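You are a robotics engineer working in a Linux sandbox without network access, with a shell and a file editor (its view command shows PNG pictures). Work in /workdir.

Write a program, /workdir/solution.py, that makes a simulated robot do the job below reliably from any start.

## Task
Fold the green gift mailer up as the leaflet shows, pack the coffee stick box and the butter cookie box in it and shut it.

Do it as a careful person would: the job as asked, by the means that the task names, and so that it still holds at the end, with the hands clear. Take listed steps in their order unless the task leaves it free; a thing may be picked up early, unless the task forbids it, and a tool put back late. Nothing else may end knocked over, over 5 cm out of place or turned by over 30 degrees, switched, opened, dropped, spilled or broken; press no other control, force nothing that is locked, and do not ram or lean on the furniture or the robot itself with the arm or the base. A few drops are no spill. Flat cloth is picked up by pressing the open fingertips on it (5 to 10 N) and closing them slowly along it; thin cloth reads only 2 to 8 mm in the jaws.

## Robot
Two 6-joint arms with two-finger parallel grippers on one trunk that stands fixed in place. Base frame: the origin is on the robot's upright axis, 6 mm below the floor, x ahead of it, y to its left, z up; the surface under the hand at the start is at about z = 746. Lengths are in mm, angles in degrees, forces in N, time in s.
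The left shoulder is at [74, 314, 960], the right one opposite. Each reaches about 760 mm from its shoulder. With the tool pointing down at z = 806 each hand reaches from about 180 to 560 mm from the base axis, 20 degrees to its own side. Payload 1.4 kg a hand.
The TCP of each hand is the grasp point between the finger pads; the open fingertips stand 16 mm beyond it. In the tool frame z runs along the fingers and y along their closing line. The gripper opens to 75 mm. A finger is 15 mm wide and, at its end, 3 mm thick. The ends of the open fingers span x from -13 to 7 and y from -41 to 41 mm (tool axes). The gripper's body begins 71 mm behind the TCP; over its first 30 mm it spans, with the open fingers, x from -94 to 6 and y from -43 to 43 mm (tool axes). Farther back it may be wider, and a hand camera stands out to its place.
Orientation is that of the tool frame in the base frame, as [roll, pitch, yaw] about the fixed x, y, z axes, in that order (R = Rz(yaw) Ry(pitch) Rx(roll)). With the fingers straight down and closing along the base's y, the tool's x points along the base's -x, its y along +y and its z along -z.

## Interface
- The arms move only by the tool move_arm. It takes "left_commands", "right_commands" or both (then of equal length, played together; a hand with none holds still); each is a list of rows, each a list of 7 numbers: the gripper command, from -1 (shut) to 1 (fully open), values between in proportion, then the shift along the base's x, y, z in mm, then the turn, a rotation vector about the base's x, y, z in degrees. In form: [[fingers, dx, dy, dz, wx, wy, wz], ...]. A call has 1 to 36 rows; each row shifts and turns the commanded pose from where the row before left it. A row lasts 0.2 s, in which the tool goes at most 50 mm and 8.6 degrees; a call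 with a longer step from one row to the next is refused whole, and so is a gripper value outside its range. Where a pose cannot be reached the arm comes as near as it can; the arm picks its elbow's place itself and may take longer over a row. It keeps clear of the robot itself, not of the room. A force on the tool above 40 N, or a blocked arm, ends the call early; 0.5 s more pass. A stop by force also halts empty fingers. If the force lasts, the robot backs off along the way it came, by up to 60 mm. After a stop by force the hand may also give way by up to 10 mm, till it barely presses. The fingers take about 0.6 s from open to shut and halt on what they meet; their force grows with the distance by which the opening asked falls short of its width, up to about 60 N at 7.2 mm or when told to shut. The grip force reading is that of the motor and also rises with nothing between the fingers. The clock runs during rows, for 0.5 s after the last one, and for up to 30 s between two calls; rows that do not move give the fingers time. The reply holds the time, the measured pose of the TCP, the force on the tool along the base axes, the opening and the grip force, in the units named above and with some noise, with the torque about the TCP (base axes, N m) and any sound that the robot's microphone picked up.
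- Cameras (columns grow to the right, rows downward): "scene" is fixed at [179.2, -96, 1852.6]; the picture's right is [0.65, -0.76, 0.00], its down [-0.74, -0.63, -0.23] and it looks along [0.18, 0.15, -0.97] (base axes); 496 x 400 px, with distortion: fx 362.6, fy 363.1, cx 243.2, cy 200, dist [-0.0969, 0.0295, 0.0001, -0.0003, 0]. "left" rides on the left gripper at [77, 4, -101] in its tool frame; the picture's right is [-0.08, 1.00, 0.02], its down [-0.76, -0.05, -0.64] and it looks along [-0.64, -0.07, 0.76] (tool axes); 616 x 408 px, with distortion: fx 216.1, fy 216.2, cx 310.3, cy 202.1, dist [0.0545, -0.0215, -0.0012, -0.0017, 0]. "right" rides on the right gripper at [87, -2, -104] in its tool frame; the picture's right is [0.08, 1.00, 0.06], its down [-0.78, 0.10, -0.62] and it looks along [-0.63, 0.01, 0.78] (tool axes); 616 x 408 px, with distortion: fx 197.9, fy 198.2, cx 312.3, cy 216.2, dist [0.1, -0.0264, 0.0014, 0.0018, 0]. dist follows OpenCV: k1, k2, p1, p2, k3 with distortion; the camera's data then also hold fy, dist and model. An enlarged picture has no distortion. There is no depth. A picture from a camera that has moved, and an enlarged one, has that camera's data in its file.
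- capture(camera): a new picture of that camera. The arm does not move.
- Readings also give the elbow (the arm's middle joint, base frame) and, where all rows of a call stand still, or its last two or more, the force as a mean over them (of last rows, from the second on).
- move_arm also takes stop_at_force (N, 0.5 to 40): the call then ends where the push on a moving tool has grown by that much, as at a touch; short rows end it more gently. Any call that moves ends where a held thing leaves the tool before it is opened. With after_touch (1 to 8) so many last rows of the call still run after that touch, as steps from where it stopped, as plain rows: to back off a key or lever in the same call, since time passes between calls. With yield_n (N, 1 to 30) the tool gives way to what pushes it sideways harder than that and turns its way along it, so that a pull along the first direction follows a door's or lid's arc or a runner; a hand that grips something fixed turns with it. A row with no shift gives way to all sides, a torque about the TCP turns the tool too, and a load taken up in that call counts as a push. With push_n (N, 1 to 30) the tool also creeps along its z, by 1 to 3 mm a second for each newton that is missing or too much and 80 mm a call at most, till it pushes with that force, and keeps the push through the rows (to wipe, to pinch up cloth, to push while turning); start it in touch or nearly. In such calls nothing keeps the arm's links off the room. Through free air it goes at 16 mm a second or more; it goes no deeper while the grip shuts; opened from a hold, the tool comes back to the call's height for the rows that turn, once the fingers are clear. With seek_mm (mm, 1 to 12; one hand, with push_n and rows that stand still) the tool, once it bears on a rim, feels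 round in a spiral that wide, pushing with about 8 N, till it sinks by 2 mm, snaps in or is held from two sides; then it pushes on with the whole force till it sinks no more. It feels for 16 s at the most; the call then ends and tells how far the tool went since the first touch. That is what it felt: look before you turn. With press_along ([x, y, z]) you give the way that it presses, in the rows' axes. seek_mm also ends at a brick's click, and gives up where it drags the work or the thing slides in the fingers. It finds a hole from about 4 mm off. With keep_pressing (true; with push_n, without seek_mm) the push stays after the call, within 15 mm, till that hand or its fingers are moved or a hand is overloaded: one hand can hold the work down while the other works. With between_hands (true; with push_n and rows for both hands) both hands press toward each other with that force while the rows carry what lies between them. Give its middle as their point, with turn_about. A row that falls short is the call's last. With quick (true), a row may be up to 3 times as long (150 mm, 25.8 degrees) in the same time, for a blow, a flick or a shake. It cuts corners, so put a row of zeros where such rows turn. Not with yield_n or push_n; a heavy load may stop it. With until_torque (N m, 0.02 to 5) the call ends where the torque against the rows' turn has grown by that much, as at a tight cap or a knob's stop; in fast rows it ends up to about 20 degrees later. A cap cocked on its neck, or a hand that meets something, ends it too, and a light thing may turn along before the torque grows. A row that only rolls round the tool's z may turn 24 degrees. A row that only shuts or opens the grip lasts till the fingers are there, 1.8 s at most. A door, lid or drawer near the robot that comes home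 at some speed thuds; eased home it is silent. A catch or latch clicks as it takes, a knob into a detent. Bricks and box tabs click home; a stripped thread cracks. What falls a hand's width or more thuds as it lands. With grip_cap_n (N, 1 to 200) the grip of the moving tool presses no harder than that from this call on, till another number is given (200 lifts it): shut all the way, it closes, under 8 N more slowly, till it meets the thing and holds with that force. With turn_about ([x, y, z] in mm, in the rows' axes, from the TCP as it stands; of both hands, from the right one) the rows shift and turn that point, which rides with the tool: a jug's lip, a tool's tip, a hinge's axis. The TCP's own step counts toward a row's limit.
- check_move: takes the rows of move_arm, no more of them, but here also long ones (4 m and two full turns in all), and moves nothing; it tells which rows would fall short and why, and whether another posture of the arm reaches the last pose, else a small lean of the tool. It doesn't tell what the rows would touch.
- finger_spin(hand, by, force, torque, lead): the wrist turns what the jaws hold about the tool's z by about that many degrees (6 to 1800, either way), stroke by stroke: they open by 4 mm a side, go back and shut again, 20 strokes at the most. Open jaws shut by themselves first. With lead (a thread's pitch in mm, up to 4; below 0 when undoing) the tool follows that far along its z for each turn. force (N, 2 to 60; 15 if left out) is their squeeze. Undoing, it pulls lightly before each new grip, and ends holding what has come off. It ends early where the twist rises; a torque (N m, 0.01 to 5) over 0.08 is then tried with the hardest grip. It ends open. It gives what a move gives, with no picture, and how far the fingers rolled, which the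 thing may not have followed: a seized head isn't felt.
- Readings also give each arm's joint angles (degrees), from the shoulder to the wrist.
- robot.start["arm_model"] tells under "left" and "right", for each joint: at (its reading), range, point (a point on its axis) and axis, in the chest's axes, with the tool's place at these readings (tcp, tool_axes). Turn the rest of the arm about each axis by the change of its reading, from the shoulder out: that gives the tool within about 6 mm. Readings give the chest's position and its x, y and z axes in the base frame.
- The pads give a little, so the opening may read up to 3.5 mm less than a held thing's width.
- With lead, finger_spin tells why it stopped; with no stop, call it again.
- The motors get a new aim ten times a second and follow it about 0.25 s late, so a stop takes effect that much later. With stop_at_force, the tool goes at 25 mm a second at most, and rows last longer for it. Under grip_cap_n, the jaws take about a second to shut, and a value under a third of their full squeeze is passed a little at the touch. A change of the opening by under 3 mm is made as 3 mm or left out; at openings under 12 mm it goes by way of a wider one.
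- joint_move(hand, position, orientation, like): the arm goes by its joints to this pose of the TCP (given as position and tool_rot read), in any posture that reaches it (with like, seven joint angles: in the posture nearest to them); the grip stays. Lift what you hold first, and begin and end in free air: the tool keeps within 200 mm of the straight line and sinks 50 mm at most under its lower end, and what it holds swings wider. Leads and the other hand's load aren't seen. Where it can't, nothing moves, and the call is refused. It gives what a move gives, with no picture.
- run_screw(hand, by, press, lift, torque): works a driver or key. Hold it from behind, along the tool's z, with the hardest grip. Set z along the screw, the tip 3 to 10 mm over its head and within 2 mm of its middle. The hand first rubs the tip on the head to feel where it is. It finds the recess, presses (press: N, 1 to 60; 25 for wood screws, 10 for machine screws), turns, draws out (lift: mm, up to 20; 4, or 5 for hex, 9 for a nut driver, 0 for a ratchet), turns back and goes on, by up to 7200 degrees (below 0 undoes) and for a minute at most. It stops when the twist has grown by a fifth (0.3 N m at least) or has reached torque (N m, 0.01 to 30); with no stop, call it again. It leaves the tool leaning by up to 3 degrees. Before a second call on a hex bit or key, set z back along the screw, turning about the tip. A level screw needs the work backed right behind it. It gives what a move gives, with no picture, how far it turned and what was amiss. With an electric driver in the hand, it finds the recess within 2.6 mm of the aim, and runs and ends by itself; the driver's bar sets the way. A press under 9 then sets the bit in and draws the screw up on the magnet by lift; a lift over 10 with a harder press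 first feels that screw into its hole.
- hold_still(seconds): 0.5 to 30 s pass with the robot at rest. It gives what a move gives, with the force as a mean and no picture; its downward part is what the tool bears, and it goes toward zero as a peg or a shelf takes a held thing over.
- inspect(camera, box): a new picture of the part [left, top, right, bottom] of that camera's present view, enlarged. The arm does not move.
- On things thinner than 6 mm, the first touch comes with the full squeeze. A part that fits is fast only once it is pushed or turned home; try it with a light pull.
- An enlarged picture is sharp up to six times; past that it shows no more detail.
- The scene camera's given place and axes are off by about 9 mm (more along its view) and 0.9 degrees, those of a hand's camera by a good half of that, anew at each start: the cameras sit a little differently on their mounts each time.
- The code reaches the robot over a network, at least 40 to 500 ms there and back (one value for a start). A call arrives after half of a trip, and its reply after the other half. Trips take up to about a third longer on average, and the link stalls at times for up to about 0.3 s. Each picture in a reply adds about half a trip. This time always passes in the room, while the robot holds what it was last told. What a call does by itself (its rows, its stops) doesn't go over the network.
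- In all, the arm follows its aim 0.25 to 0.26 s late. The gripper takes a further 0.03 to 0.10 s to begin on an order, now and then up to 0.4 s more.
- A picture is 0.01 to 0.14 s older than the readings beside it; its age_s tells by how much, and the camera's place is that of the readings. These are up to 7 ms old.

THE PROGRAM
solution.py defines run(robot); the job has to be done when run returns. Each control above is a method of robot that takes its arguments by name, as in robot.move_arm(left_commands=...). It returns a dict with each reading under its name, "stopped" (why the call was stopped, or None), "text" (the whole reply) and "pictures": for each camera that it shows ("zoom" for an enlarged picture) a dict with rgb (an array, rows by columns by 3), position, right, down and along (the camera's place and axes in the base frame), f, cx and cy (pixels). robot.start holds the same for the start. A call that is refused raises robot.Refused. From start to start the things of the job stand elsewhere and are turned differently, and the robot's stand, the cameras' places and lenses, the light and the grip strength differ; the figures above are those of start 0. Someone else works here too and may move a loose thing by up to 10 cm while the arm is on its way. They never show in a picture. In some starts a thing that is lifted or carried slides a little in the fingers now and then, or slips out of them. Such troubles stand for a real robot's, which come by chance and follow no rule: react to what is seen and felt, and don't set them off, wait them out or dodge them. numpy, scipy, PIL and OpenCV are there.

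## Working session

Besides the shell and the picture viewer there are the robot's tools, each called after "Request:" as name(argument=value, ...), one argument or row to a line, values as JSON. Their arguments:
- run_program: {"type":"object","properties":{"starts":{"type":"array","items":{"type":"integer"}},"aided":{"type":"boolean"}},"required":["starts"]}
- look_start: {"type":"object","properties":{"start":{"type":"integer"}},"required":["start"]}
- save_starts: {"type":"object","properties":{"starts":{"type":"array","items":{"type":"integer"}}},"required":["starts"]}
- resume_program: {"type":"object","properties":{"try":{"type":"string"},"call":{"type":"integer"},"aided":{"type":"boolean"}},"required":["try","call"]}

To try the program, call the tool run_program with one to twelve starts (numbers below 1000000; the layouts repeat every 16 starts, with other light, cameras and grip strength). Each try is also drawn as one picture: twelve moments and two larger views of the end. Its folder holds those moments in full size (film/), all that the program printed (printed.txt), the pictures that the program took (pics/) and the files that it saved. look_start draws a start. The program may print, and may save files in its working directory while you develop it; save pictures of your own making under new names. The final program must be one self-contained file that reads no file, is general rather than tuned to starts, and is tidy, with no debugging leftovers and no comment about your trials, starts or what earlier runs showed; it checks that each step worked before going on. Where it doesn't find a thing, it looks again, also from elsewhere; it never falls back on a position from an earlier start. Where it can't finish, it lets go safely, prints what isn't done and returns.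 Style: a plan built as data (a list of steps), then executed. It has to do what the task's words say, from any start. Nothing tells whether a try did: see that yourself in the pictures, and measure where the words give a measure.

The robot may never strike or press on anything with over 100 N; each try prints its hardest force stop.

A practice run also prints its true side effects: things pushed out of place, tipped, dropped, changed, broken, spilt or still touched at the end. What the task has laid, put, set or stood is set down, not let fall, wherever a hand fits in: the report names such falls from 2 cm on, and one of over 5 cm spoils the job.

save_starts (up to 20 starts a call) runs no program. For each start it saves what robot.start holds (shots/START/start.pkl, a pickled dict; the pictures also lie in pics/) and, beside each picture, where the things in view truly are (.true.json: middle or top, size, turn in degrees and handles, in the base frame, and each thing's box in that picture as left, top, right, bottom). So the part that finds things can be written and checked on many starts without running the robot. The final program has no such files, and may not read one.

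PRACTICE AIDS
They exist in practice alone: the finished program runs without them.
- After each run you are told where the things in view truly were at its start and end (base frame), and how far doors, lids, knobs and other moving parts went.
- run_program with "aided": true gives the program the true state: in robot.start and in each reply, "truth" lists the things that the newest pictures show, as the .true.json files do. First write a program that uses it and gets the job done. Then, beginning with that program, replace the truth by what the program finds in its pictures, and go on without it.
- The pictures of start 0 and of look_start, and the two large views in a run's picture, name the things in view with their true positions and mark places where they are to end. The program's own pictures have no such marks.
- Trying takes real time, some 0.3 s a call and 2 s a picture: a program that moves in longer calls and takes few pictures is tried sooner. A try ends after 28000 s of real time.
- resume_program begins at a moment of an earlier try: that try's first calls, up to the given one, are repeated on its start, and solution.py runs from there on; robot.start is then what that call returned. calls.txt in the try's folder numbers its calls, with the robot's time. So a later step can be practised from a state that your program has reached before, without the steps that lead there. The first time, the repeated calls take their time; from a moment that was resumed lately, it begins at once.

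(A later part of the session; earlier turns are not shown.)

```bash
cd /workdir && ls && cat mk.sh && cat dev/ORDER && wc -l dev/*.py && cat dev/fold.py
```

```text
__pycache__
bak
dev
dr.sh
last.sh
mk.sh
mont.py
o.sh
pics
runs
s.sh
shots
show_truth.py
solution.py
start0
v.py
#!/bin/bash
# mk.sh 'extra python' [checkpoint.pkl ...]
cd /workdir
X="$1"; shift
{ for f in $(cat dev/ORDER); do cat dev/$f.py; done; cat dev/devtools.py; echo "CKS=["; for c in "$@"; do echo "'$(base64 -w0 $c)',"; done; echo "]"; echo -e "$X"; } > solution.py
python3 -m py_compile solution.py
base vision arms calib fold plan
   318 dev/arms.py
   129 dev/base.py
   341 dev/calib.py
   118 dev/devtools.py
   124 dev/dry.py
     7 dev/ed.py
   450 dev/fold.py
    24 dev/lg.py
    11 dev/off.py
   454 dev/plan.py
   391 dev/vision.py
    26 dev/vt.py
  2393 total


# ---------------------------------------------------------------- handling the mailer

CORNER = vec(6, 0, 16)
HOLD = 18.0
UPRIGHT_LID, ROUND_LID = 240, 320
DOUBLE_WALL = {"outer": 90.0, "top": 82.0, "inner": 98.0, "front ear": 90.0, "back ear": 90.0}


def attitude(camera, lean=0.0, toward=X, tilt=0.0):
    """Tool axes: fingers down, the hand's top leaning toward its camera and then tilted toward another side."""
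    return turn(cross(Z, toward) * tilt) @ turn(cross(Z, camera) * lean) @ axes(-Z, camera)


def finger(R, toward, gap):
    """The end of the finger that stands on the given side, in the tool frame."""
    return CORNER + np.sign(R[:, 1] @ toward) * (gap / 2 + 1.1) * Y


def springs_to(angle):
    """Where a crease comes to rest once it has been folded so far."""
    return 0.56 * (angle - 8)


class Hinge:
    """Polar places about a crease: `out` points along the panel at no angle, `up` the way that it folds."""

    def __init__(self, origin, out, up):
        self.origin, self.out, self.up = np.asarray(origin, float), out, up

    def along(self, angle):
        return cos(angle) * self.out + sin(angle) * self.up

    def ahead(self, angle):
        return self.along(angle + 90)

    def point(self, angle, radius, behind=HALF):
        return self.origin + radius * self.along(angle) - behind * self.ahead(angle)


class Hands:
    """What the hands can do with the mailer. Places and forces are given in the mailer's frame."""

    def __init__(self, robot):
        self.body, self.place = Body(robot), pose(p=BEFORE)
        self.angles, self.unsure = dict.fromkeys(CREASES, 0.0), {}
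        self.holding, self.pinched, self.retries = {}, {}, 0

    def at(self, point, R, gap=None, force=(0, 0, 0), tip=CORNER):
        T = self.place @ pose(R, np.asarray(point, float) - R @ tip)
        return Station(T, gap, self.place[:3, :3] @ np.asarray(force, float), tip)

    def tip(self, side, tip=CORNER):
        return apply(inv(self.place) @ self.body.arms[side].tool, tip)

    def hinge(self, name, x=0.0, y=0.0):
        """The crease of a panel as it now lies, at the place along it that the flat blank has at x or y."""
        panel = PANELS[name]
        T = frames(np.eye(4), self.angles)[panel.parent]
        return Hinge(apply(T, panel.pivot + (x, y, 0)), T[:3, :3] @ cross(Z, panel.axis), T[:3, 2])

    def move(self, side, stations, speed=20.0, **options):
        self.body.move(speed, **options, **{side: stations})

    def reach(self, side, station, height):
        """Takes a free hand over the given height to a station."""
        self.body.travel(self.place[2, 3] + height, **{side: station})
        self.body.settle(side)

    def aside(self, *sides, height=100, shift=(0, 0, 0)):
        """Takes hands to where they look at the mailer from its sides, not both along the plane of its front wall."""
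        x = {"left": -80 if "front" in self.unsure else -25, "right": -25}
        self.body.travel(self.place[2, 3] + height, **{
            side: self.at((vec(x[side], 215, 120) + shift) * (1, sign(side), 1), attitude(-X, 8, sign(side) * Y, 33), 0)
            for side in sides})

    def wide(self, side, T):
        """A pose moved out to the hand's own side, so far that the hand can turn without meeting the upright lid."""
        lacking = (self.angles["back"] > 45) * max(ROUND_LID - sign(side) * apply(inv(self.place) @ T, TIP)[1], 0)
        return pose(p=sign(side) * lacking * self.place[:3, 1]) @ T

    def skirt(self, side, station, height):
        """Takes a hand over the given height and round the upright lid to a station."""
        level = self.place[2, 3] + height
        if self.angles["back"] > 45:
            start, over = self.body.arms[side].station.raised(level), station.raised(level)
            self.move(side, [start, Station(self.wide(side, start.T))], 30)
            self.body.travel(level, **{side: Station(self.wide(side, over.T), station.gap)})
            self.move(side, [over, station], 30)
        self.reach(side, station, height)

    def clears_mailer(self, T):
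        """Whether the open hand keeps off the mailer's raised parts with the tool at this pose."""
        points = np.vstack([apply(P, PANELS[name].points) for name, P in frames(self.place, self.angles).items()])
        points = apply(inv(T), points[points[:, 2] > self.place[2, 3] + 10])
        return not any(((points > piece.min(0) - 10) & (points < piece.max(0) + 10)).all(1).any()
                       for piece in hand_pieces(WIDE) + CAMERA_PIECES)

    def look(self, busy=None):
        """Measures where the mailer lies, and the creases that may have changed, with all cameras that are free."""
        free = [side for side in SIDES if side not in (busy, *self.holding, *self.pinched)]
        for shift in ((0, 0, 0), (-30, 50, 50), (20, 90, 20)):
            if free:
                self.aside(*free, shift=shift)
            outline = corners_of(frames(self.place, self.angles))
            views = [self.body.view(camera, None if any(shift) else outline).find_card(self.place[:3, 3])
                     for camera in ("scene", *free)]
            for far in (False, True):
                sighting = Sighting(views, self.place, self.angles)
                share = sighting.measure(self.unsure, far)
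                judge(self, sighting, share)  # dev
                if share > 0.42:
                    self.place, self.angles, self.unsure = sighting.place, sighting.angles, {}
                    return True
        raise Trouble("the mailer cannot be made out")

    def hold(self, side, point, height, R=None):
        """Presses the mailer onto the table, the hand tilted out of the other one's way."""
        point, R = vec(*point, HALF)[:3], attitude(-X, 0, sign(side) * Y, 36) if R is None else R
        self.reach(side, self.at(point + 7 * Z, R, 0, tip=TIP), height)
        self.holding[side] = self.at(point - 2 * Z, R, 0, -HOLD * Z, TIP)
        self.move(side, [self.at(point - 2 * Z, R, tip=TIP), self.holding[side]], 5)

    def push(self, side, station, speed):
        """Moves a hand that pushes on the mailer. If the other one holds it down, that one leans against the push."""
        held = self.holding.get(other(side))
        brace = {other(side): [Station(held.T, None, held.push[:3] - vec(0.6, 0.6, 0) * station.push[:3])]} if held else {}
        self.body.move(speed, **{side: [station]}, **brace)

    def let_go(self, *sides, gap=None, rise=30):
        """Ends the hands' push, opens them and draws them back along their fingers."""
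        tools = {side: self.body.arms[side].tool for side in sides}
        for side in sides:
            self.holding.pop(side, None)
            self.pinched.pop(side, None)
        self.body.move(**{side: [Station(T)] for side, T in tools.items()})
        self.body.move(12, **{side: [Station(T, gap), Station(T @ pose(p=-Z * rise))] for side, T in tools.items()})

    def follow(self, side, path, speed=9.0, more=0.5):
        """Pushes along a path of (point, axes, opening, tip, way, expected force, other forces), harder where the hand lags."""
        arm = self.body.arms[side]
        for point, R, gap, tip, way, force, *besides in path:
            for _ in range(3):
                self.push(side, self.at(point, R, gap, max(force + more, 0) * way + sum(besides), tip), speed)
                push, off = self.place[:3, :3] @ way, point - self.tip(side, tip)
                say('  fol', point, -off, force + more, arm.opening)
                lag = off @ way
                if np.linalg.norm(off - min(lag, 0) * way) > 30:
                    raise Trouble(f"the {side} hand is off its path")
                more = float(np.clip(more + 0.7 * lag / (push @ arm.compliance() @ push), -min(force, 3), 4))
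                if lag < 6 or more == 4:
                    break
        return more

    def pinch(self, side, panel, grip, height, approach=45, thickness=2 * HALF):
        """Takes a panel by its faces. `grip` is the tool's pose on the flat blank."""
        T = frames(self.place, self.angles)[panel] @ grip
        self.reach(side, Station(T @ pose(p=-approach * Z), 30), height)
        self.move(side, [Station(T, 30)], 15)
        self.body.settle(side)
        self.move(side, [Station(T, 0)] * 3, squeeze=60)
        self.body.wait(0.5)
        self.pinched[side] = (panel, grip)
        say('   pinched', self.body.arms[side].opening)
        if not 0.27 * thickness < self.body.arms[side].opening < thickness + 3:
            raise Trouble(f"the {side} hand missed the {panel}")

    def pinching(self, side, angles, press=0.0, on=(0, 0)):
        """The station of a pinching hand for these angles, as it presses a point of the floor onto the table."""
        panel, grip = self.pinched[side]
        T = frames(self.place, angles)[panel] @ grip
        return Station(T, 0, -press * Z, apply(inv(T) @ self.place, (*on, 0)))

    def bend(self, side, goals, press, on):
        """Takes the pinched panel along as creases turn to their goals."""
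        count = max(math.ceil(sum(abs(goal - self.angles[name]) for name, goal in goals.items()) / 6), 1)
        path = [self.pinching(side, {n: a + (goals.get(n, a) - a) * k / count for n, a in self.angles.items()}, press, on)
                for k in range(count + 1)]
        self.move(side, path[:1])
        self.body.play({side: path[1:]}, 36)
        self.angles.update(goals)

    def drag(self, press, lean, **ways):
        """Presses fingertips on a thing and takes it along, as each hand named follows its points in the base frame."""
        def station(side, k, rise, force=(0, 0, 0)):
            inward = self.body.arms[side].inward(ways[side][k])
            R = attitude(sign(side) * Y, lean, unit(inward), np.interp(np.linalg.norm(inward), (380, 600, 690), (0, 38, 58)))
            return Station(pose(R, ways[side][k] + rise * Z - R @ CORNER), 0, force, CORNER)

        def lag(side, k):
            return (ways[side][k] - apply(self.body.arms[side].tool, CORNER)) * (1, 1, 0)

        self.body.travel(self.place[2, 3] + 85, **{side: station(side, 0, 10) for side in ways})
        self.body.settle(*ways, within=2)
        self.holding = {side: station(side, 0, -2, -press * Z) for side in ways}
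        self.body.move(5, **{side: [station(side, 0, -2), self.holding[side]] for side in ways})
        more = {side: np.zeros(3) for side in ways}
        for k in [*range(1, min(map(len, ways.values())) - 1), *[-1] * 5]:
            pulls = {side: more[side] + 0.4 * press * lag(side, k) / max(np.linalg.norm(lag(side, k)), 10) for side in ways}
            self.body.move(16, **{side: [station(side, k, -2, pulls[side] - press * Z)] for side in ways})
            more = {side: np.clip(more[side] + 0.07 * lag(side, k), -3, 3) for side in ways}
            if k == -1 and max(np.linalg.norm(lag(side, k)) for side in ways) < 4:
                break
        self.let_go(*ways)

    def pry(self, side, hinge, length, rest, camera, lean, tilt, height):
        """Lifts a panel with one hand: one finger presses beside the crease, the other takes the cut edge along."""
        span = length * cos(rest) + HALF * sin(rest)
        gap = min(WIDE, span + 20)
        heel = hinge.origin + (span + 3.4 - gap) * hinge.out + HALF * Z
        squeeze, press = ((13, 17), (17, 22))[self.retries % 2]

        def station(angle, rise, force=0.0, share=0.0, asked=gap, width=gap):
            R = attitude(camera, lean, -hinge.out, angle)
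            tip = finger(R, -hinge.out, width)
            return Station(self.at(heel + rise * Z, R, tip=tip).T, asked, -force * Z, tip * vec(1, 1 - 2 * share, 1))

        self.reach(side, station(-4.5, 8), height)
        self.move(side, [station(-4.5, 0), station(-3.5, -1, press, 0.25)], 4)
        self.move(side, [station(-3.5, -1, press, 0.15, span - 6, gap - 5)] * 2, squeeze=squeeze)
        self.body.wait(0.5)
        caught = self.body.arms[side].opening - span  # dev
        self.body.play({side: [station(a, -1, press, -0.1, span - 6, gap - 5 - a / 10) for a in np.linspace(1, tilt, 5)]}, 36)
        say('  PRY', length, round(rest), (squeeze, press), caught, self.body.arms[side].opening - span)
        self.move(side, [station(tilt, -1, 5), station(tilt, 0), station(tilt - 10, 15)])

    def fold_over(self, side, hinge, length, rest, goal, camera, lean, tilt, most):
        """Gets the shut fingers behind a raised edge and folds its panel so far over that it springs back upright."""
        R = attitude(camera, lean, hinge.out, tilt)
        tip = finger(R, -hinge.out, 2.2)

        def place(angle, back=0.0):
            point = hinge.point(angle, length) + back * hinge.out - 15 * hinge.along(max(angle, 79.5 - tilt))
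            return vec(*point[:2], max(point[2], 2))

        def way(angle):
            """The push is aimed inward where the hand may jump ahead, and no steeper than the panel gets."""
            return hinge.ahead(np.interp(angle, (0, 50, 70, 105, 130, 150), (0, 50, 85, 117, 130, 150)))

        self.reach(side, self.at(place(rest, 9 + 15 * sin(10 + tilt)), R, 0, tip=tip), 80)
        self.follow(side, [(place(a), R, 0, tip, way(a), most * (a - rest) / (goal - rest)) for a in spaced(rest, goal, 14)])
        self.body.wait(3)
        peek(self, 'over', side)  # dev
        self.move(side, [self.at(place(goal - 4), R, tip=tip)])
        self.move(side, [self.at(place(a), R, tip=tip) for a in (140, 125, 105, 85, 70)], 12)
        self.let_go(side, rise=45)
        self.aside(side)
        self.let_go(other(side), rise=45)

    def pinch_front_ear(self, side):
        """Takes a front ear from above, and tells how far the wrist can roll with it."""
        s, ear = sign(side), f"{side} front ear"

        def possible(grip, angle):
            return self.body.arms[side].reaches(frames(self.place, {"front": 84, ear: angle})[ear] @ grip)

        grips = [tip_at((-54 - 28, s * (85 + 38), 0), X, way * Y) for way in (-s, s)]
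        grip = grips[0] if possible(grips[0], self.angles[ear]) else grips[1]
        self.pinch(side, ear, grip, 80)
        return max((angle for angle in range(42, 163, 4) if possible(grip, angle)), default=self.angles[ear])

    def roll_front_ear(self, side):
        """Rolls the hand with a pinched front ear, so far that the ear springs back to a right angle."""
        ear, on = f"{side} front ear", (-50, sign(side) * 55)
        most = self.pinch_front_ear(side)
        self.bend(side, {"front": 80}, 8, on)
        self.bend(side, {ear: most}, 8, on)
        self.body.wait(3)
        self.bend(side, {ear: 0.58 * most}, 8, on)
        self.bend(side, {"front": 91}, 4, on)
        self.let_go(side, gap=30, rise=55)

    def holds_back(self, side):
        return side in self.pinched and self.pinched[side][0] == f"{side} back ear" and self.body.arms[side].opening > 0.8

    def raise_back(self, last):
        """Raises the back wall hand over hand by its standing ears. The hand `last` is left holding it."""
        for side, lean, goal in ((last, 24, 27), (other(last), 19, 60), (last, 20, 87)):
            s, ear, lean = sign(side), f"{side} back ear", lean - self.angles["back"]
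            if self.angles["back"] < goal - 5:
                self.unsure = {"back": (0, 96), "lid": (-3, 9), ear: (60, 108)}
                if not self.holds_back(side):
                    grip = tip_at((54 + 28, s * (85 + 30), 0), vec(sin(lean), -s * cos(lean), 0), -X, (-3, 0, 5))
                    self.pinch(side, ear, grip, 90)
                self.bend(side, {ear: 70}, 6, (45, s * 70))
                if other(side) in self.pinched:
                    self.let_go(other(side), gap=30, rise=60)
                    self.angles[f"{other(side)} back ear"] = 86.0
                self.bend(side, {"back": goal}, 8, (45, s * 70))
                self.unsure = {"back": (goal - 15, goal + 8), "lid": (-3, 9), f"{other(side)} back ear": (69, 99)}
                self.look()
                self.pinched[side] = (ear, inv(frames(self.place, self.angles)[ear]) @ self.body.arms[side].aim)

    def square_ear(self, side):
        """Pushes a back ear in over the floor, where its lower edge does not hold the side flap down."""
        s, ear = sign(side), self.hinge(f"{side} back ear", x=54 + 30)
        R = attitude(-X, 40, s * Y, 25)
        before, square = (self.at(ear.point(90, 42) + s * out * Y, R, 0, tip=finger(R, -s * Y, 2.2)) for out in (30, 0))
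        self.reach(side, before, 90)
        self.move(side, [square], 8)
        self.body.settle(side, within=1.5)
        say('  squared', self.tip(side))
        self.move(side, [before])

    def curl(self, side, lean):
        """Curls a side flap up and over the ears with one finger, while the other one pushes its outer wall upright.

        The other hand rocks the mailer to let the fingers under the flap. The lean keeps the hand off the lid's wing."""
        s = sign(side)
        outer = Hinge((-18, s * 88, 0), s * Y, Z)

        def step(wall, curl, tilt, gap, overlap=17):
            whole = wall + curl
            crease = outer.point(wall, 63.2, 0) + 6.9 * outer.along(wall + curl / 2)
            point = crease + 60 * outer.along(whole) - 2.5 * outer.ahead(whole) - overlap * outer.along(max(whole, 79.5 - tilt))
            R = attitude(-X, np.interp(whole, (60, 148), (24, lean)), s * Y, tilt)
            force = np.interp(whole, (0, 100, 165, 240), (0, 1.2, 1.3, 4))
            return vec(*point[:2], max(point[2], 2)), R, gap, finger(R, -s * Y, gap), outer.ahead(min(whole, 180)), force

        holder, on = other(side), (20, -s * 50)
        level = self.pinching(holder, self.angles)
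        rest = vec(self.angles[f"{side} outer"], self.angles[f"{side} top"] + self.angles[f"{side} inner"])
        if 2 * rest[0] + rest[1] < 22:
            rocked = about(apply(self.place, (0, -s * 89.5, -HALF)), self.place[:3, 0], s * 6.5) @ level.T
            self.move(holder, [level, Station(rocked)], 10)
            rest = vec(7, 8)
        path = [step(wall, curl, 40, np.interp(wall + curl, (57, 99), (0, 74)), np.interp(wall + curl, (15, 62), (17, 22)))
                for wall, curl in (rest + ((80, 68) - rest) * k for k in (0, *np.linspace(0.1, 1, 8)))]
        path += [(*step(*row), -s * 1.5 * Y) for row in (
            (85, 64, 40, 62, 21), (90, 62, 40, 48, 21), (90, 72, 38, 46, 21), (90, 82, 32, 46, 20), (90, 93, 25, 46, 19),
            (90, 105, 15, 45, 18), (90, 120, 5, 42, 17), (90, 135, 0, 38, 16), (90, 150, 0, 32, 15))]
        point, R, gap, tip = path[0][:4]
        self.reach(side, self.at(point + 25 * outer.along(max(rest.sum() - 90, 0)), R, gap, tip=tip), 90)
        more = self.follow(side, path[:1])
        peek(self, 'rocked', side)  # dev
        self.holding[holder] = self.pinching(holder, self.angles, 12, on)
        self.move(holder, [level, self.holding[holder]], 10)
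        self.body.clicks = 0
        self.follow(side, path[1:], 12, more)
        peek(self, 'curled', side)  # dev

    def seat(self, side):
        """Squeezes the double wall, and lets the fingers slide down it till both its tabs have clicked into their slots."""
        s, arm = sign(side), self.body.arms[side]

        def pinch(width, tilt, squeeze, press):
            R = attitude(-X, 23, s * Y, tilt)
            self.move(side, [self.at((-12, s * 90.6, 18), R, 0, -press * Z, finger(R, s * Y, width))] * 2, 6, squeeze=squeeze)
            say('  seat', width, tilt, squeeze, press, arm.opening, self.tip(side))

        for tilt in (4, 8, 10):
            pinch(20, tilt, 60, 2)
            if arm.opening < 13:
                break
        for squeeze, press in ((60, 2), (15, 8), (15, 16), (11, 18)) * 2:
            pinch(10, 0, squeeze, press)
            if not 6 < arm.opening < 15:
                raise Trouble(f"the {side} side wall did not roll over")
            if self.body.clicks >= 2:
                break
        pinch(10, 0, 60, 4)
        self.pinched[side] = ("floor", inv(self.place) @ arm.aim)

    def press_tabs_home(self, side):
        """Presses on the top of a rolled side wall till both its tabs have clicked."""
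        s = sign(side)
        if side in self.pinched:
            self.let_go(side, gap=30, rise=70)
        for x in (-5, -25, 5):
            if self.body.clicks < 2:
                self.hold(side, (x, s * 84, 65.3), 90, attitude(-X, 30, s * Y, 20))
                self.let_go(side)

    def hold_wall(self, side):
        """Holds a locked side wall, and the tray by it, right where it stands."""
        R = attitude(-X, 23)
        grip = pose(R, vec(-12, sign(side) * 84.6, 24) - R @ CORNER)
        if side not in self.pinched:
            self.pinch(side, "floor", grip, 100, 55, 10)
        self.pinched[side] = ("floor", pose(p=(self.tip(side) - apply(grip, CORNER)) * (1, 0, 1)) @ grip)
        self.move(side, [self.pinching(side, self.angles)])

    def hold_tuck(self, side):
        s = sign(side)
        self.pinch(side, "tuck", tip_at((248, s * 25, 0), (-cos(40), -s * sin(40), 0), s * Y), UPRIGHT_LID, 55)
        self.bend(side, {}, 6, (50, s * 10))

    def swing_wing(self, side, most):
        """Swings a wing of the upright lid round with one finger, pinches it toward the lid and lets it spring back."""
        s, wing = sign(side), self.hinge(f"{side} wing", x=170)
        R, rest = attitude(-s * Y, -45), self.angles[f"{side} wing"]

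        def step(angle):
            gap = float(np.interp(angle, (120, 145), (50, 31)))
            return wing.point(angle, 37, 2.5), R, gap, finger(R, -X, gap), wing.ahead(angle), min((angle - rest) / 12, 2.6)

        point, _, gap, tip = step(rest - 22)[:4]
        self.reach(side, self.at((point[0], s * 155, point[2]), R, gap, tip=tip), 110)
        self.move(side, [self.at(point, R, tip=tip)])
        self.follow(side, [step(angle) for angle in spaced(rest, 145, 20)], 12)
        gap = 3 + 37 * sin(most)
        self.move(side, [self.at(wing.point(180, 37 * -cos(most), -2.6), R, gap, tip=finger(R, X, gap))] * 3, 8, squeeze=60)
        self.body.wait(1)
        self.move(side, [self.at(step(angle)[0], R, 50, tip=tip) for angle in (120, 90, 60)]
                  + [self.at((25, s * 155, point[2]), R, tip=tip)], 15)

    def roll_tuck(self, side):
        """Rolls the hand with the pinched tuck flap as far as the wrist goes."""
        arm = self.body.arms[side]
        most = max(a for a in range(50, 100, 2) if arm.reaches(self.pinching(side, {**self.angles, "tuck": a}).T))
        self.bend(side, {"tuck": most}, 0, (54, 0))
        self.body.wait(3)
        self.bend(side, {"tuck": springs_to(most)}, 0, (54, 0))
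        self.let_go(side, gap=30, rise=55)

    def draw_lid(self, side):
        """One finger draws the lid down by its tuck flap and steers that in, while the other comes to press the lid home."""
        s, rest = sign(side), vec(self.angles["lid"], self.angles["tuck"])

        def spot(panel, x, lid, tuck):
            return apply(frames(np.eye(4), {**self.angles, "lid": lid, "tuck": tuck})[panel], (x, s * 15, -2.5))

        def draw(lid, tuck):
            R, point = attitude(s * Y, 40), spot("tuck", 256, lid, tuck)
            ways = np.degrees([spot("tuck", 256, lid + 1, tuck) - point, spot("tuck", 256, lid, tuck + 1) - point])
            moments = (260, 190) * np.clip(((lid, tuck) - rest) / 35, 0, 1)
            return point, R, 50, np.linalg.pinv(ways) @ moments, finger(R, -X, 50)

        def press(lid, tilt, gap, tucking):
            R = attitude(s * Y, 40, -X, tilt)
            return spot("lid", 172, lid, 0), R, gap, finger(R, X, gap), vec(-cos(lid), 0, -sin(lid)), 4, tucking * X

        self.reach(side, self.at(*draw(rest[0], rest[1] - 15)), UPRIGHT_LID - 15)
        more = np.zeros(3)
        for row in (rest, rest + (11, 4), rest + (22, 8), (33, rest[1] + 15), (37, 68), (40, 82), (43, 96), (47, 108), (51, 115)):
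            point, R, gap, force, tip = draw(*row)
            for _ in range(3):
                self.push(side, self.at(point, R, gap, force + more, tip), 12)
                lag = (point - self.tip(side, tip)) * (1, 0, 1)
                say('  draw', vec(*row), -lag, force, more)
                more = np.clip(more + lag * (0.1, 0, 0.2), -3, 3)
                if np.linalg.norm(lag) < 5:
                    break
        more = self.follow(side, [press(lid, lid - 50, 50, 5.5) for lid in (54, 58, 62, 66)], 12)
        peek(self, 'tucked', side)  # dev
        self.follow(side, [press(*row) for row in ((70, 12, 56, 2), (75, 2, 62, 0), (81, -6, 68, 0), (87, -10, 72, 0),
                                                   (92, -10, 72, 0), (96, -10, 72, 0))], 12, more)
        self.body.wait(20)
        self.let_go(side, rise=40)
```

```bash
cd /workdir && cat dev/plan.py
```

```text
# ---------------------------------------------------------------- the job

class Job(Hands):
    """The steps of the job. Each makes one attempt and tells whether its goal is reached."""

    def __init__(self, robot):
        super().__init__(robot)
        self.cartons = {"coffee": Carton("coffee stick box", (125, 46, 19), "brown"),
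                        "cookie": Carton("butter cookie box", (115, 44, 19), "yellow")}
        self.table = self.best = self.goal = self.load = None

    def overviews(self):
        """Names the cameras as they come to overlook the table: the scene's, and then those of the raised hands."""
        self.body.travel(self.place[2, 3] + 100, **{side: parked(self.body, side) for side in SIDES})
        yield "scene"
        for forward in (-15, 22):
            self.body.travel(self.place[2, 3] + 100, **{side: overlooking(side, forward) for side in SIDES})
            self.body.wait(0.5)
            yield from SIDES

    def find_blank(self):
        """Finds the flat blank, and corrects by it the place of the camera that shows it."""
        for camera in self.overviews():
            place, _ = spot_blank(self.body.view(camera))
            view = self.body.view(camera, corners_of(frames(place, {}))).find_card(place[:3, 3])
            sighting = Sighting([view], place, self.angles)
            sighting.measure({})
            place = sighting.place if np.linalg.norm(twist_between(self.place, sighting.place) * (1, 1, 1, 3, 3, 3)) > 3 else self.place
            share, _ = fit_to_blank(view, place)
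            say('blank', camera, share, sighting.place[:3, 3], heading(sighting.place))
            if share > 0.5:
                self.place, self.body.cameras[camera].place = place, view.place
                anchor(self)  # dev
                return True
        return False

    def learn_eye(self, side):
        return place_eye(self.body, side)

    def learn_arm(self, side, count):
        """Calibrates an arm on the blank, which must lie still meanwhile."""
        place = self.place
        agreed = calibrate(self.body, side, place, count)
        return self.find_blank() and agreed and self.place is place

    def survey(self):
        """Finds the boxes and the free part of the table, and chooses where to fold."""
        views = [self.body.view(camera).find_card(self.place[:3, 3]) for camera in self.overviews()]
        for view in views[1:]:
            fit_camera(view, frames(self.place, {}), [5, 5, 5, 1.5, 1.5, 1.5], (12, 8, 5, 3, 3))
        record(self, 'survey', views)  # dev
        if not all(carton.find(views, self.place[2, 3] - HALF) for carton in self.cartons.values()):
            return False
        self.table = Table(views, self.place, self.cartons.values())
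        drift = np.mean([arm.terms(EASY)[:2] @ arm.errors for arm in self.body.arms.values()], 0)
        self.best = pose(p=(*(drift + (392, 0)), self.place[2, 3]))
        self.goal = self.table.work_place(self.best[:3, 3])
        say('goal', self.goal[:2, 3] - drift, heading(self.goal), 'drift', drift, 'crowding', self.table.crowding(self.goal))
        return True

    def in_place(self, slack=1):
        off = twist_between(self.place, self.goal)
        say('  off', off[[0, 1, 5]])
        return np.linalg.norm(off[:2] / (10, 14)) < slack and abs(off[5]) < 3 * slack

    def place_blank(self, see):
        """Slides the blank by its side flaps to where both arms work well."""
        if see(self) and not self.in_place():
            way = self.table.way(self.place, self.goal)
            self.drag(10, 5, **{side: [apply(T, (10, sign(side) * 185, HALF)) for T in way] for side in SIDES})
            self.place = self.goal
            return see(self) and self.in_place()
        return self.in_place()

    def place_tray(self, slack, busy=None):
        """Sets the tray square before the robot, now that its lid takes no more room."""
        side = other(busy or "left")
        if not self.table.lack(apply(self.best, PANELS["floor"].outline), 15):
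            self.goal = self.best
        if not self.in_place(slack):
            self.hold_wall(side)
            self.place = self.goal
            self.move(side, [self.pinching(side, self.angles)], 8)
            self.body.settle(side, within=2)
        if self.pinched:
            self.let_go(*self.pinched, gap=30, rise=60)
            self.look(busy)
        return self.in_place(slack)

    def in_tray(self, carton):
        return carton.place is not None and (np.abs(apply(inv(self.place), carton.place[:3, 3])[:2]) < (50, 80)).all()

    def find_carton(self, carton):
        """Looks for a box whose place is not known, and gives it to the hand on its side."""
        if carton.place is None:
            views = [self.body.view(camera).find_card(self.place[:3, 3]) for camera in self.overviews()]
            record(self, 'refind', views)  # dev
            if not carton.find(views, self.place[2, 3] - HALF):
                return False
        if not self.in_tray(carton):
            carton.side = SIDES[int(apply(inv(self.goal), carton.place[:3, 3])[1] < 0)]
        return True

    def room_for(self, carton):
        """A map of the distance from the other box and from all that the mailer and the hands need."""
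        others = [c.corners(c.place) for c in self.cartons.values() if c is not carton and c.place is not None]
        return self.table.apart_from(self.table.way(self.place, self.goal), self.angles, others)

    def draw_near(self, carton):
        """Drags a box by its top toward where its hand works with ease."""
        top, room = apply(carton.place, carton.size * Z / 2), self.room_for(carton)
        wanted = vec(390, sign(carton.side) * 330, top[2]) - top
        ways = [np.linspace(0, 1, 8)[:, None] * (turn(Z * yaw) @ unit(wanted)) * min(np.linalg.norm(wanted), 130)
                for yaw in (0, 15, -15, 30, -30, 45, -45)]
        way = min(ways, key=lambda way: sum(self.table.lack(carton.rim(carton.place) + shift, 10, r)
                                            for shift in way for r in (room, None)))
        say('draw near', top, way[-1])
        carton.place = None
        if self.angles["back"] > 45:
            self.move(carton.side, [Station(self.wide(carton.side, self.body.arms[carton.side].aim))], 30)
        self.drag(5, 5 + 28 * (self.angles["back"] > 45), **{carton.side: top + way})

    def choose_grip(self, carton, places):
        """A grip with which the hand reaches the box and the first possible of some places for it; and that place."""
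        def approach(T):
            return [T, pose(p=80 * Z) @ T, self.wide(carton.side, pose(p=80 * Z) @ T)]

        def possible(T):
            return all(self.body.arms[carton.side].reaches(P, 6) for P in approach(T)) and clears_robot(T, 15)

        grips = [grip for grip in carton.grips()
                 if possible(carton.place @ grip) and all(map(self.clears_mailer, approach(carton.place @ grip)))]
        return next(((grip, place) for choice in places for grip in grips for place in choice if possible(place @ grip)), (None, None))

    def see_carton(self, carton):
        """Takes a close look at a box on the table, and notes its print."""
        view = self.body.view(carton.side).find_card(carton.place[:3, 3])
        record(self, 'carton', [view], carton.name, carton.place)  # dev
        carton.place[2, 3] = self.place[2, 3] - HALF + carton.size[2] / 2
        place, score = carton.fit([view], carton.place, (0, -3, 3, -6, 6))
        judge_box(self, carton, place, score)  # dev
        if score < 0.18:
            carton.place = None
            raise Trouble(f"the {carton.name} is not where it was")
        carton.place, carton.print = place, carton.top(view, place)

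    def pick_up(self, carton, grip):
        """Looks at a box from close by, and lifts it a little."""
        for _ in range(3):
            before = carton.place
            self.skirt(carton.side, Station(before @ pose(p=(20 * np.sign(grip[0, 0]), 0, 55)) @ grip, WIDE), 100)
            self.see_carton(carton)
            if np.linalg.norm(twist_between(before, carton.place)) < 10:
                break
        self.take(carton, carton.place @ grip, WIDE)
        self.move(carton.side, [Station(pose(p=15 * Z) @ carton.place @ grip)], 8)
        self.check_load()

    def take(self, carton, T, gap):
        """Comes down to this pose of the tool and shuts the hand gently on the box."""
        self.move(carton.side, [Station(pose(p=35 * Z) @ T, gap), Station(T)])
        self.body.settle(carton.side, within=1.5)
        self.move(carton.side, [Station(T, 0)] * 3, squeeze=12)
        self.body.wait(0.5)
        self.load = (carton, T)
        self.check_load()

    def check_load(self):
        carton, _ = self.load
        say('  load', self.body.arms[carton.side].opening)
        if abs(self.body.arms[carton.side].opening + 1 - carton.size[1]) > 5:
            carton.place = self.load = None
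            raise Trouble(f"the {carton.name} is not in the hand")

    def set_down(self, T, height):
        """Takes the box in the hand over a height to this pose of the tool, and lets it go there."""
        carton, _ = self.load
        self.reach(carton.side, Station(pose(p=6 * Z) @ T), height)
        self.check_load()
        self.move(carton.side, [Station(T, None, -2 * Z)], 4)
        self.load = None
        self.move(carton.side, [Station(T, carton.size[1] + 10), Station(T), Station(T @ pose(p=-25 * Z))])

    def clear_way(self, name):
        """Puts a box aside if it lies where the blank or the hands will go."""
        carton = self.cartons[name]
        if not self.find_carton(carton):
            return False
        room = self.room_for(carton)
        if not self.table.lack(carton.rim(carton.place), 15, room):
            return True

        def cost(place):
            lack = self.table.lack(carton.rim(place), 35, room) + self.table.lack(carton.rim(place), 25)
            return 20 * lack + np.linalg.norm(place[:2, 3] - (390, sign(carton.side) * 330))

        spots = sorted((pose(turn(Z * yaw), (x, sign(carton.side) * y, carton.place[2, 3])) for x in range(270, 521, 25)
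                        for y in range(230, 531, 20) for yaw in range(0, 180, 30)), key=cost)
        grip, spot = self.choose_grip(carton, [(T, T @ pose(turn(Z * 180))) for T in spots[:40]])
        if grip is None:
            self.draw_near(carton)
            return False
        say('aside', name, spot[:2, 3], heading(spot), cost(spot))
        self.pick_up(carton, grip)
        self.set_down(spot @ grip, 25)
        carton.place = spot
        self.see_carton(carton)
        return True

    def pry_back_ear(self, side):
        ear = f"{side} back ear"
        if self.angles[ear] < 12:
            self.unsure = {ear: (0, 54)}
            self.pry(side, self.hinge(ear, x=76), 49.3, self.angles[ear], -X, 35, 42, 60)
            self.look()
        return self.angles[ear] >= 12

    def pry_front(self):
        if self.angles["front"] < 17:
            self.unsure = {"front": (0, 54)}
            self.pry("right", self.hinge("front", y=-28), 62.6, self.angles["front"], -Y, 25, 35, 45)
            self.look()
        return self.angles["front"] >= 17

    def fold_front(self):
        if self.angles["front"] < 82:
            self.unsure = {"front": (0, 120), "left front ear": (-45, 0), "right front ear": (-45, 0)}
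            self.hold("left", (28, -20), 40)
            self.fold_over("right", self.hinge("front", y=-28), 62.6, self.angles["front"], 167, -Y, 35, 10, 7)
            self.look()
        return self.angles["front"] >= 82

    def fold_front_ear(self, side):
        ear = f"{side} front ear"
        if self.angles[ear] < 75:
            self.unsure = {"front": (self.angles["front"] - 15, self.angles["front"] + 15), ear: (self.angles[ear] - 12, 120)}
            self.roll_front_ear(side)
            self.look()
        return self.angles[ear] >= 75

    def fold_back_ear(self, side):
        s, ear = sign(side), f"{side} back ear"
        if self.angles[ear] < 75:
            self.unsure = {ear: (0, 126)}
            self.hold(other(side), (40, -25 * s), 80, attitude(-s * Y, 30))
            self.fold_over(side, self.hinge(ear, x=76), 49.3, self.angles[ear], 156, -X, 12, 20, 3.5)
            self.look()
        return self.angles[ear] >= 75

    def right_front(self):
        """Draws a front wall that leans outward upright by its ear."""
        if self.angles["front"] < 82:
            self.unsure = {"front": (self.angles["front"] - 15, 96)}
            self.pinch_front_ear("right")
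            self.bend("right", {"front": 96}, 4, (-50, -55))
            self.let_go("right", gap=30, rise=55)
            self.look()
        return self.angles["front"] >= 78

    def rolled(self, side):
        return self.angles[f"{side} outer"] > 80

    def fold_side(self, side):
        """Raises a side wall, rolls it over the ears and locks it, while the other hand holds the mailer."""
        holder, (outer, top, inner) = other(side), (f"{side} {name}" for name in ("outer", "top", "inner"))
        if not self.rolled(side):
            if self.rolled(holder):
                self.hold_wall(holder)
            else:
                self.raise_back(holder)
            self.unsure = {"back": (30, 96), outer: (0, 54), top: (0, 60), inner: (0, 72)}
            if self.angles[outer] < 15:
                self.square_ear(side)
            self.curl(side, 25 if self.rolled(holder) else 33)
            self.seat(side)
        self.angles.update({f"{side} {name}": angle for name, angle in DOUBLE_WALL.items()}, front=90.0, back=90.0)
        if self.body.clicks < 2:
            self.unsure = {outer: (45, 96), top: (30, 84), inner: (60, 102)}
            self.press_tabs_home(side)
        if self.body.clicks < 2:
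            raise Trouble(f"the tabs of the {side} side wall did not click")
        if holder in self.pinched:
            self.let_go(holder, gap=30, rise=60)
        self.unsure = {"lid": (-9, 15)}
        return self.look()

    def bed(self, carton):
        """The pose of a box in the middle of the tray, on top of what is there."""
        level = HALF + sum(c.size[2] for c in self.cartons.values() if c.packed)
        return self.place @ pose(turn(Z * 90), (9, 0, level + carton.size[2] / 2))

    def tilted(self, place):
        """The pose in which a box is held over its place in the tray, so that the wrist keeps off the lid."""
        return nudged(place, np.r_[5 * Z, -14 * self.place[:3, 1]])

    def above(self, carton, out, gap=None):
        """The station in which a box's hand clears the tray's walls, so far out to its own side."""
        shift = self.place[:3, :3] @ (-16, sign(carton.side) * out, 88 - apply(carton.inside, CORNER)[2])
        return Station(pose(p=shift) @ self.place @ carton.inside, gap)

    def pack(self, name):
        """Lays a box into the tray and sees to it that it leaves room for the lid's wings."""
        carton = self.cartons[name]
        carton.packed = False
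        self.place_tray(3)
        if self.find_carton(carton) and not self.in_tray(carton):
            grip, held = self.choose_grip(carton, [[self.tilted(self.bed(carton) @ pose(turn(Z * yaw))) for yaw in (0, 180)]])
            if grip is None:
                self.draw_near(carton)
                return False
            carton.inside = inv(self.place) @ held @ grip
            self.pick_up(carton, grip)
            self.skirt(carton.side, self.above(carton, ROUND_LID), 30)
            self.look(carton.side)
            self.place_tray(3, carton.side)
            self.check_load()
            self.move(carton.side, [self.above(carton, ROUND_LID), self.above(carton, 0)], 30)
            self.set_down(self.place @ carton.inside, 83)
        elif carton.inside is not None:
            self.skirt(carton.side, self.above(carton, ROUND_LID, 60), 100)
        return carton.inside is not None and self.centre(carton)

    def centre(self, carton):
        """Looks at a box in the tray, and moves it to the middle unless it lies there."""
        bed, inside = self.bed(carton), self.place @ carton.inside
        self.move(carton.side, [self.above(carton, 0)])
        view = self.body.view(carton.side)
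        place, score = carton.match(view, bed)
        record(self, 'carton', [view], carton.name, bed)  # dev
        judge_box(self, carton, place, score)  # dev
        carton.place = place if score > 0.48 else None
        carton.packed = score > 0.48 and np.abs(carton.corners(inv(self.place) @ place)[:, 1]).max() < 69.5
        if carton.place is not None and not carton.packed:
            off = (*(place - bed)[:2, 3], (heading(place) - heading(bed) + 90) % 180 - 90)
            self.take(carton, slid(bed, *off) @ inv(bed) @ inside, 60)
            self.set_down(inside, 0)
        self.move(carton.side, [self.above(carton, 0), self.above(carton, ROUND_LID)], 30)
        self.unsure = {"lid": (-9, 15)}
        return self.look() and carton.packed

    def fold_wing(self, side):
        """Folds a wing of the lid to a right angle, while the other hand holds the lid by its tuck flap."""
        wing, rest = f"{side} wing", self.angles[f"{side} wing"]
        if rest < 84:
            if side in self.pinched:
                self.let_go(side, gap=30, rise=55)
                self.aside(side, height=UPRIGHT_LID)
            self.unsure = {"lid": (-9, 15), "tuck": (-12, 12), wing: (0, 120)}
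            if other(side) not in self.pinched:
                self.hold_tuck(other(side))
            self.swing_wing(side, 169 if rest < 60 else 175)
            self.look()
        return self.angles[wing] >= 84

    def fold_tuck(self):
        if self.angles["tuck"] < 32:
            self.unsure = {"lid": (-9, 21), "tuck": (0, 66)}
            if "left" not in self.pinched:
                self.hold_tuck("left")
            if "right" not in self.holding:
                self.hold("right", (-10, -85, 65.3), 90)
            self.roll_tuck("left")
            self.aside("left", height=UPRIGHT_LID)
            self.look()
        return self.angles["tuck"] >= 32

    def shut(self):
        if "right" not in self.holding:
            self.hold("right", (-10, -85, 65.3), 90)
        self.unsure = {"lid": (0, 93), "tuck": (30, 120)}
        self.draw_lid("left")
        self.aside("left")
        self.let_go("right")
        self.look()
        return self.angles["lid"] > 78

    def free_hands(self, sides):
        """Sets down what is carried, and lets go of the mailer."""
        if self.load:
            self.set_down(self.load[1], 90)
        for side in sides:
            if side in self.holding or side in self.pinched or self.tip(side)[2] < 100:
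                self.let_go(side, gap=max(self.body.arms[side].opening + 8, 30 * (side in self.pinched)), rise=max(160 - self.tip(side)[2], 50))

    def withdraw(self):
        self.free_hands(SIDES)
        next(self.overviews())
        return True

    def recover(self):
        """Frees the hands and looks at the mailer. A raised back wall stays held, or the blank would tip over."""
        self.free_hands([side for side in SIDES if not self.holds_back(side)])
        if self.unsure:
            self.look()


Step = namedtuple("Step", "name action arguments tries")
PLAN = [
    *[Step(f"find the {side} fingertips in their camera", Job.learn_eye, (side,), 3) for side in SIDES],
    Step("find the blank", Job.find_blank, (), 2),
    *[Step(f"get to know the {side} arm", Job.learn_arm, (side, 5), 3) for side in SIDES],
    Step("survey the table", Job.survey, (), 3),
    *[Step(f"get the {name} box out of the way", Job.clear_way, (name,), 7) for name in ("coffee", "cookie")],
    Step("slide the blank before the robot", Job.place_blank, (Job.find_blank,), 6),
    *[Step(f"calibrate the {side} arm", Job.learn_arm, (side, 11), 3) for side in SIDES],
    *[Step(f"lift the edge of the {side} back ear", Job.pry_back_ear, (side,), 12) for side in SIDES],
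    Step("lift the edge of the front wall", Job.pry_front, (), 14),
    Step("fold the front wall up", Job.fold_front, (), 4),
    *[Step(f"fold the {side} front ear in", Job.fold_front_ear, (side,), 5) for side in SIDES],
    *[Step(f"fold the {side} back ear in", Job.fold_back_ear, (side,), 4) for side in SIDES],
    Step("set the front wall upright", Job.right_front, (), 3),
    Step("straighten the blank", Job.place_blank, (Job.look,), 5),
    *[Step(f"raise and lock the {side} side wall", Job.fold_side, (side,), 4) for side in SIDES],
    Step("straighten the tray", Job.place_tray, (1,), 4),
    *[Step(f"pack the {name} box", Job.pack, (name,), 9) for name in ("coffee", "cookie")],
    Step("straighten the full tray", Job.place_tray, (2,), 4),
    *[Step(f"fold the lid's {side} wing", Job.fold_wing, (side,), 4) for side in SIDES],
    Step("fold the tuck flap", Job.fold_tuck, (), 3),
    Step("shut the lid", Job.shut, (), 3),
    Step("take the hands away", Job.withdraw, (), 3),
]


def attempt(job, action, *arguments):
    """True if the action reached its goal, False if not yet, and None if it ran into trouble."""
    try:
        return action(job, *arguments)
    except (Trouble, job.body.robot.Refused) as trouble:
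        print(f"Trouble: {trouble}")
        troubled(job, trouble)  # dev
        return None


def execute(job, steps):
    for k, step in enumerate(steps):
        for retries in range(step.tries):
            job.retries = retries
            keep(job, step)  # dev
            done = attempt(job, step.action, *step.arguments)
            if done:
                break
            if done is None:
                attempt(job, Job.recover)
        else:
            attempt(job, Job.withdraw)
            print("Not done:", "; ".join(left.name for left in steps[k:]))
            return
    print("The mailer is folded, packed and shut.")


def run(robot):
    execute(Job(robot), PLAN)
```

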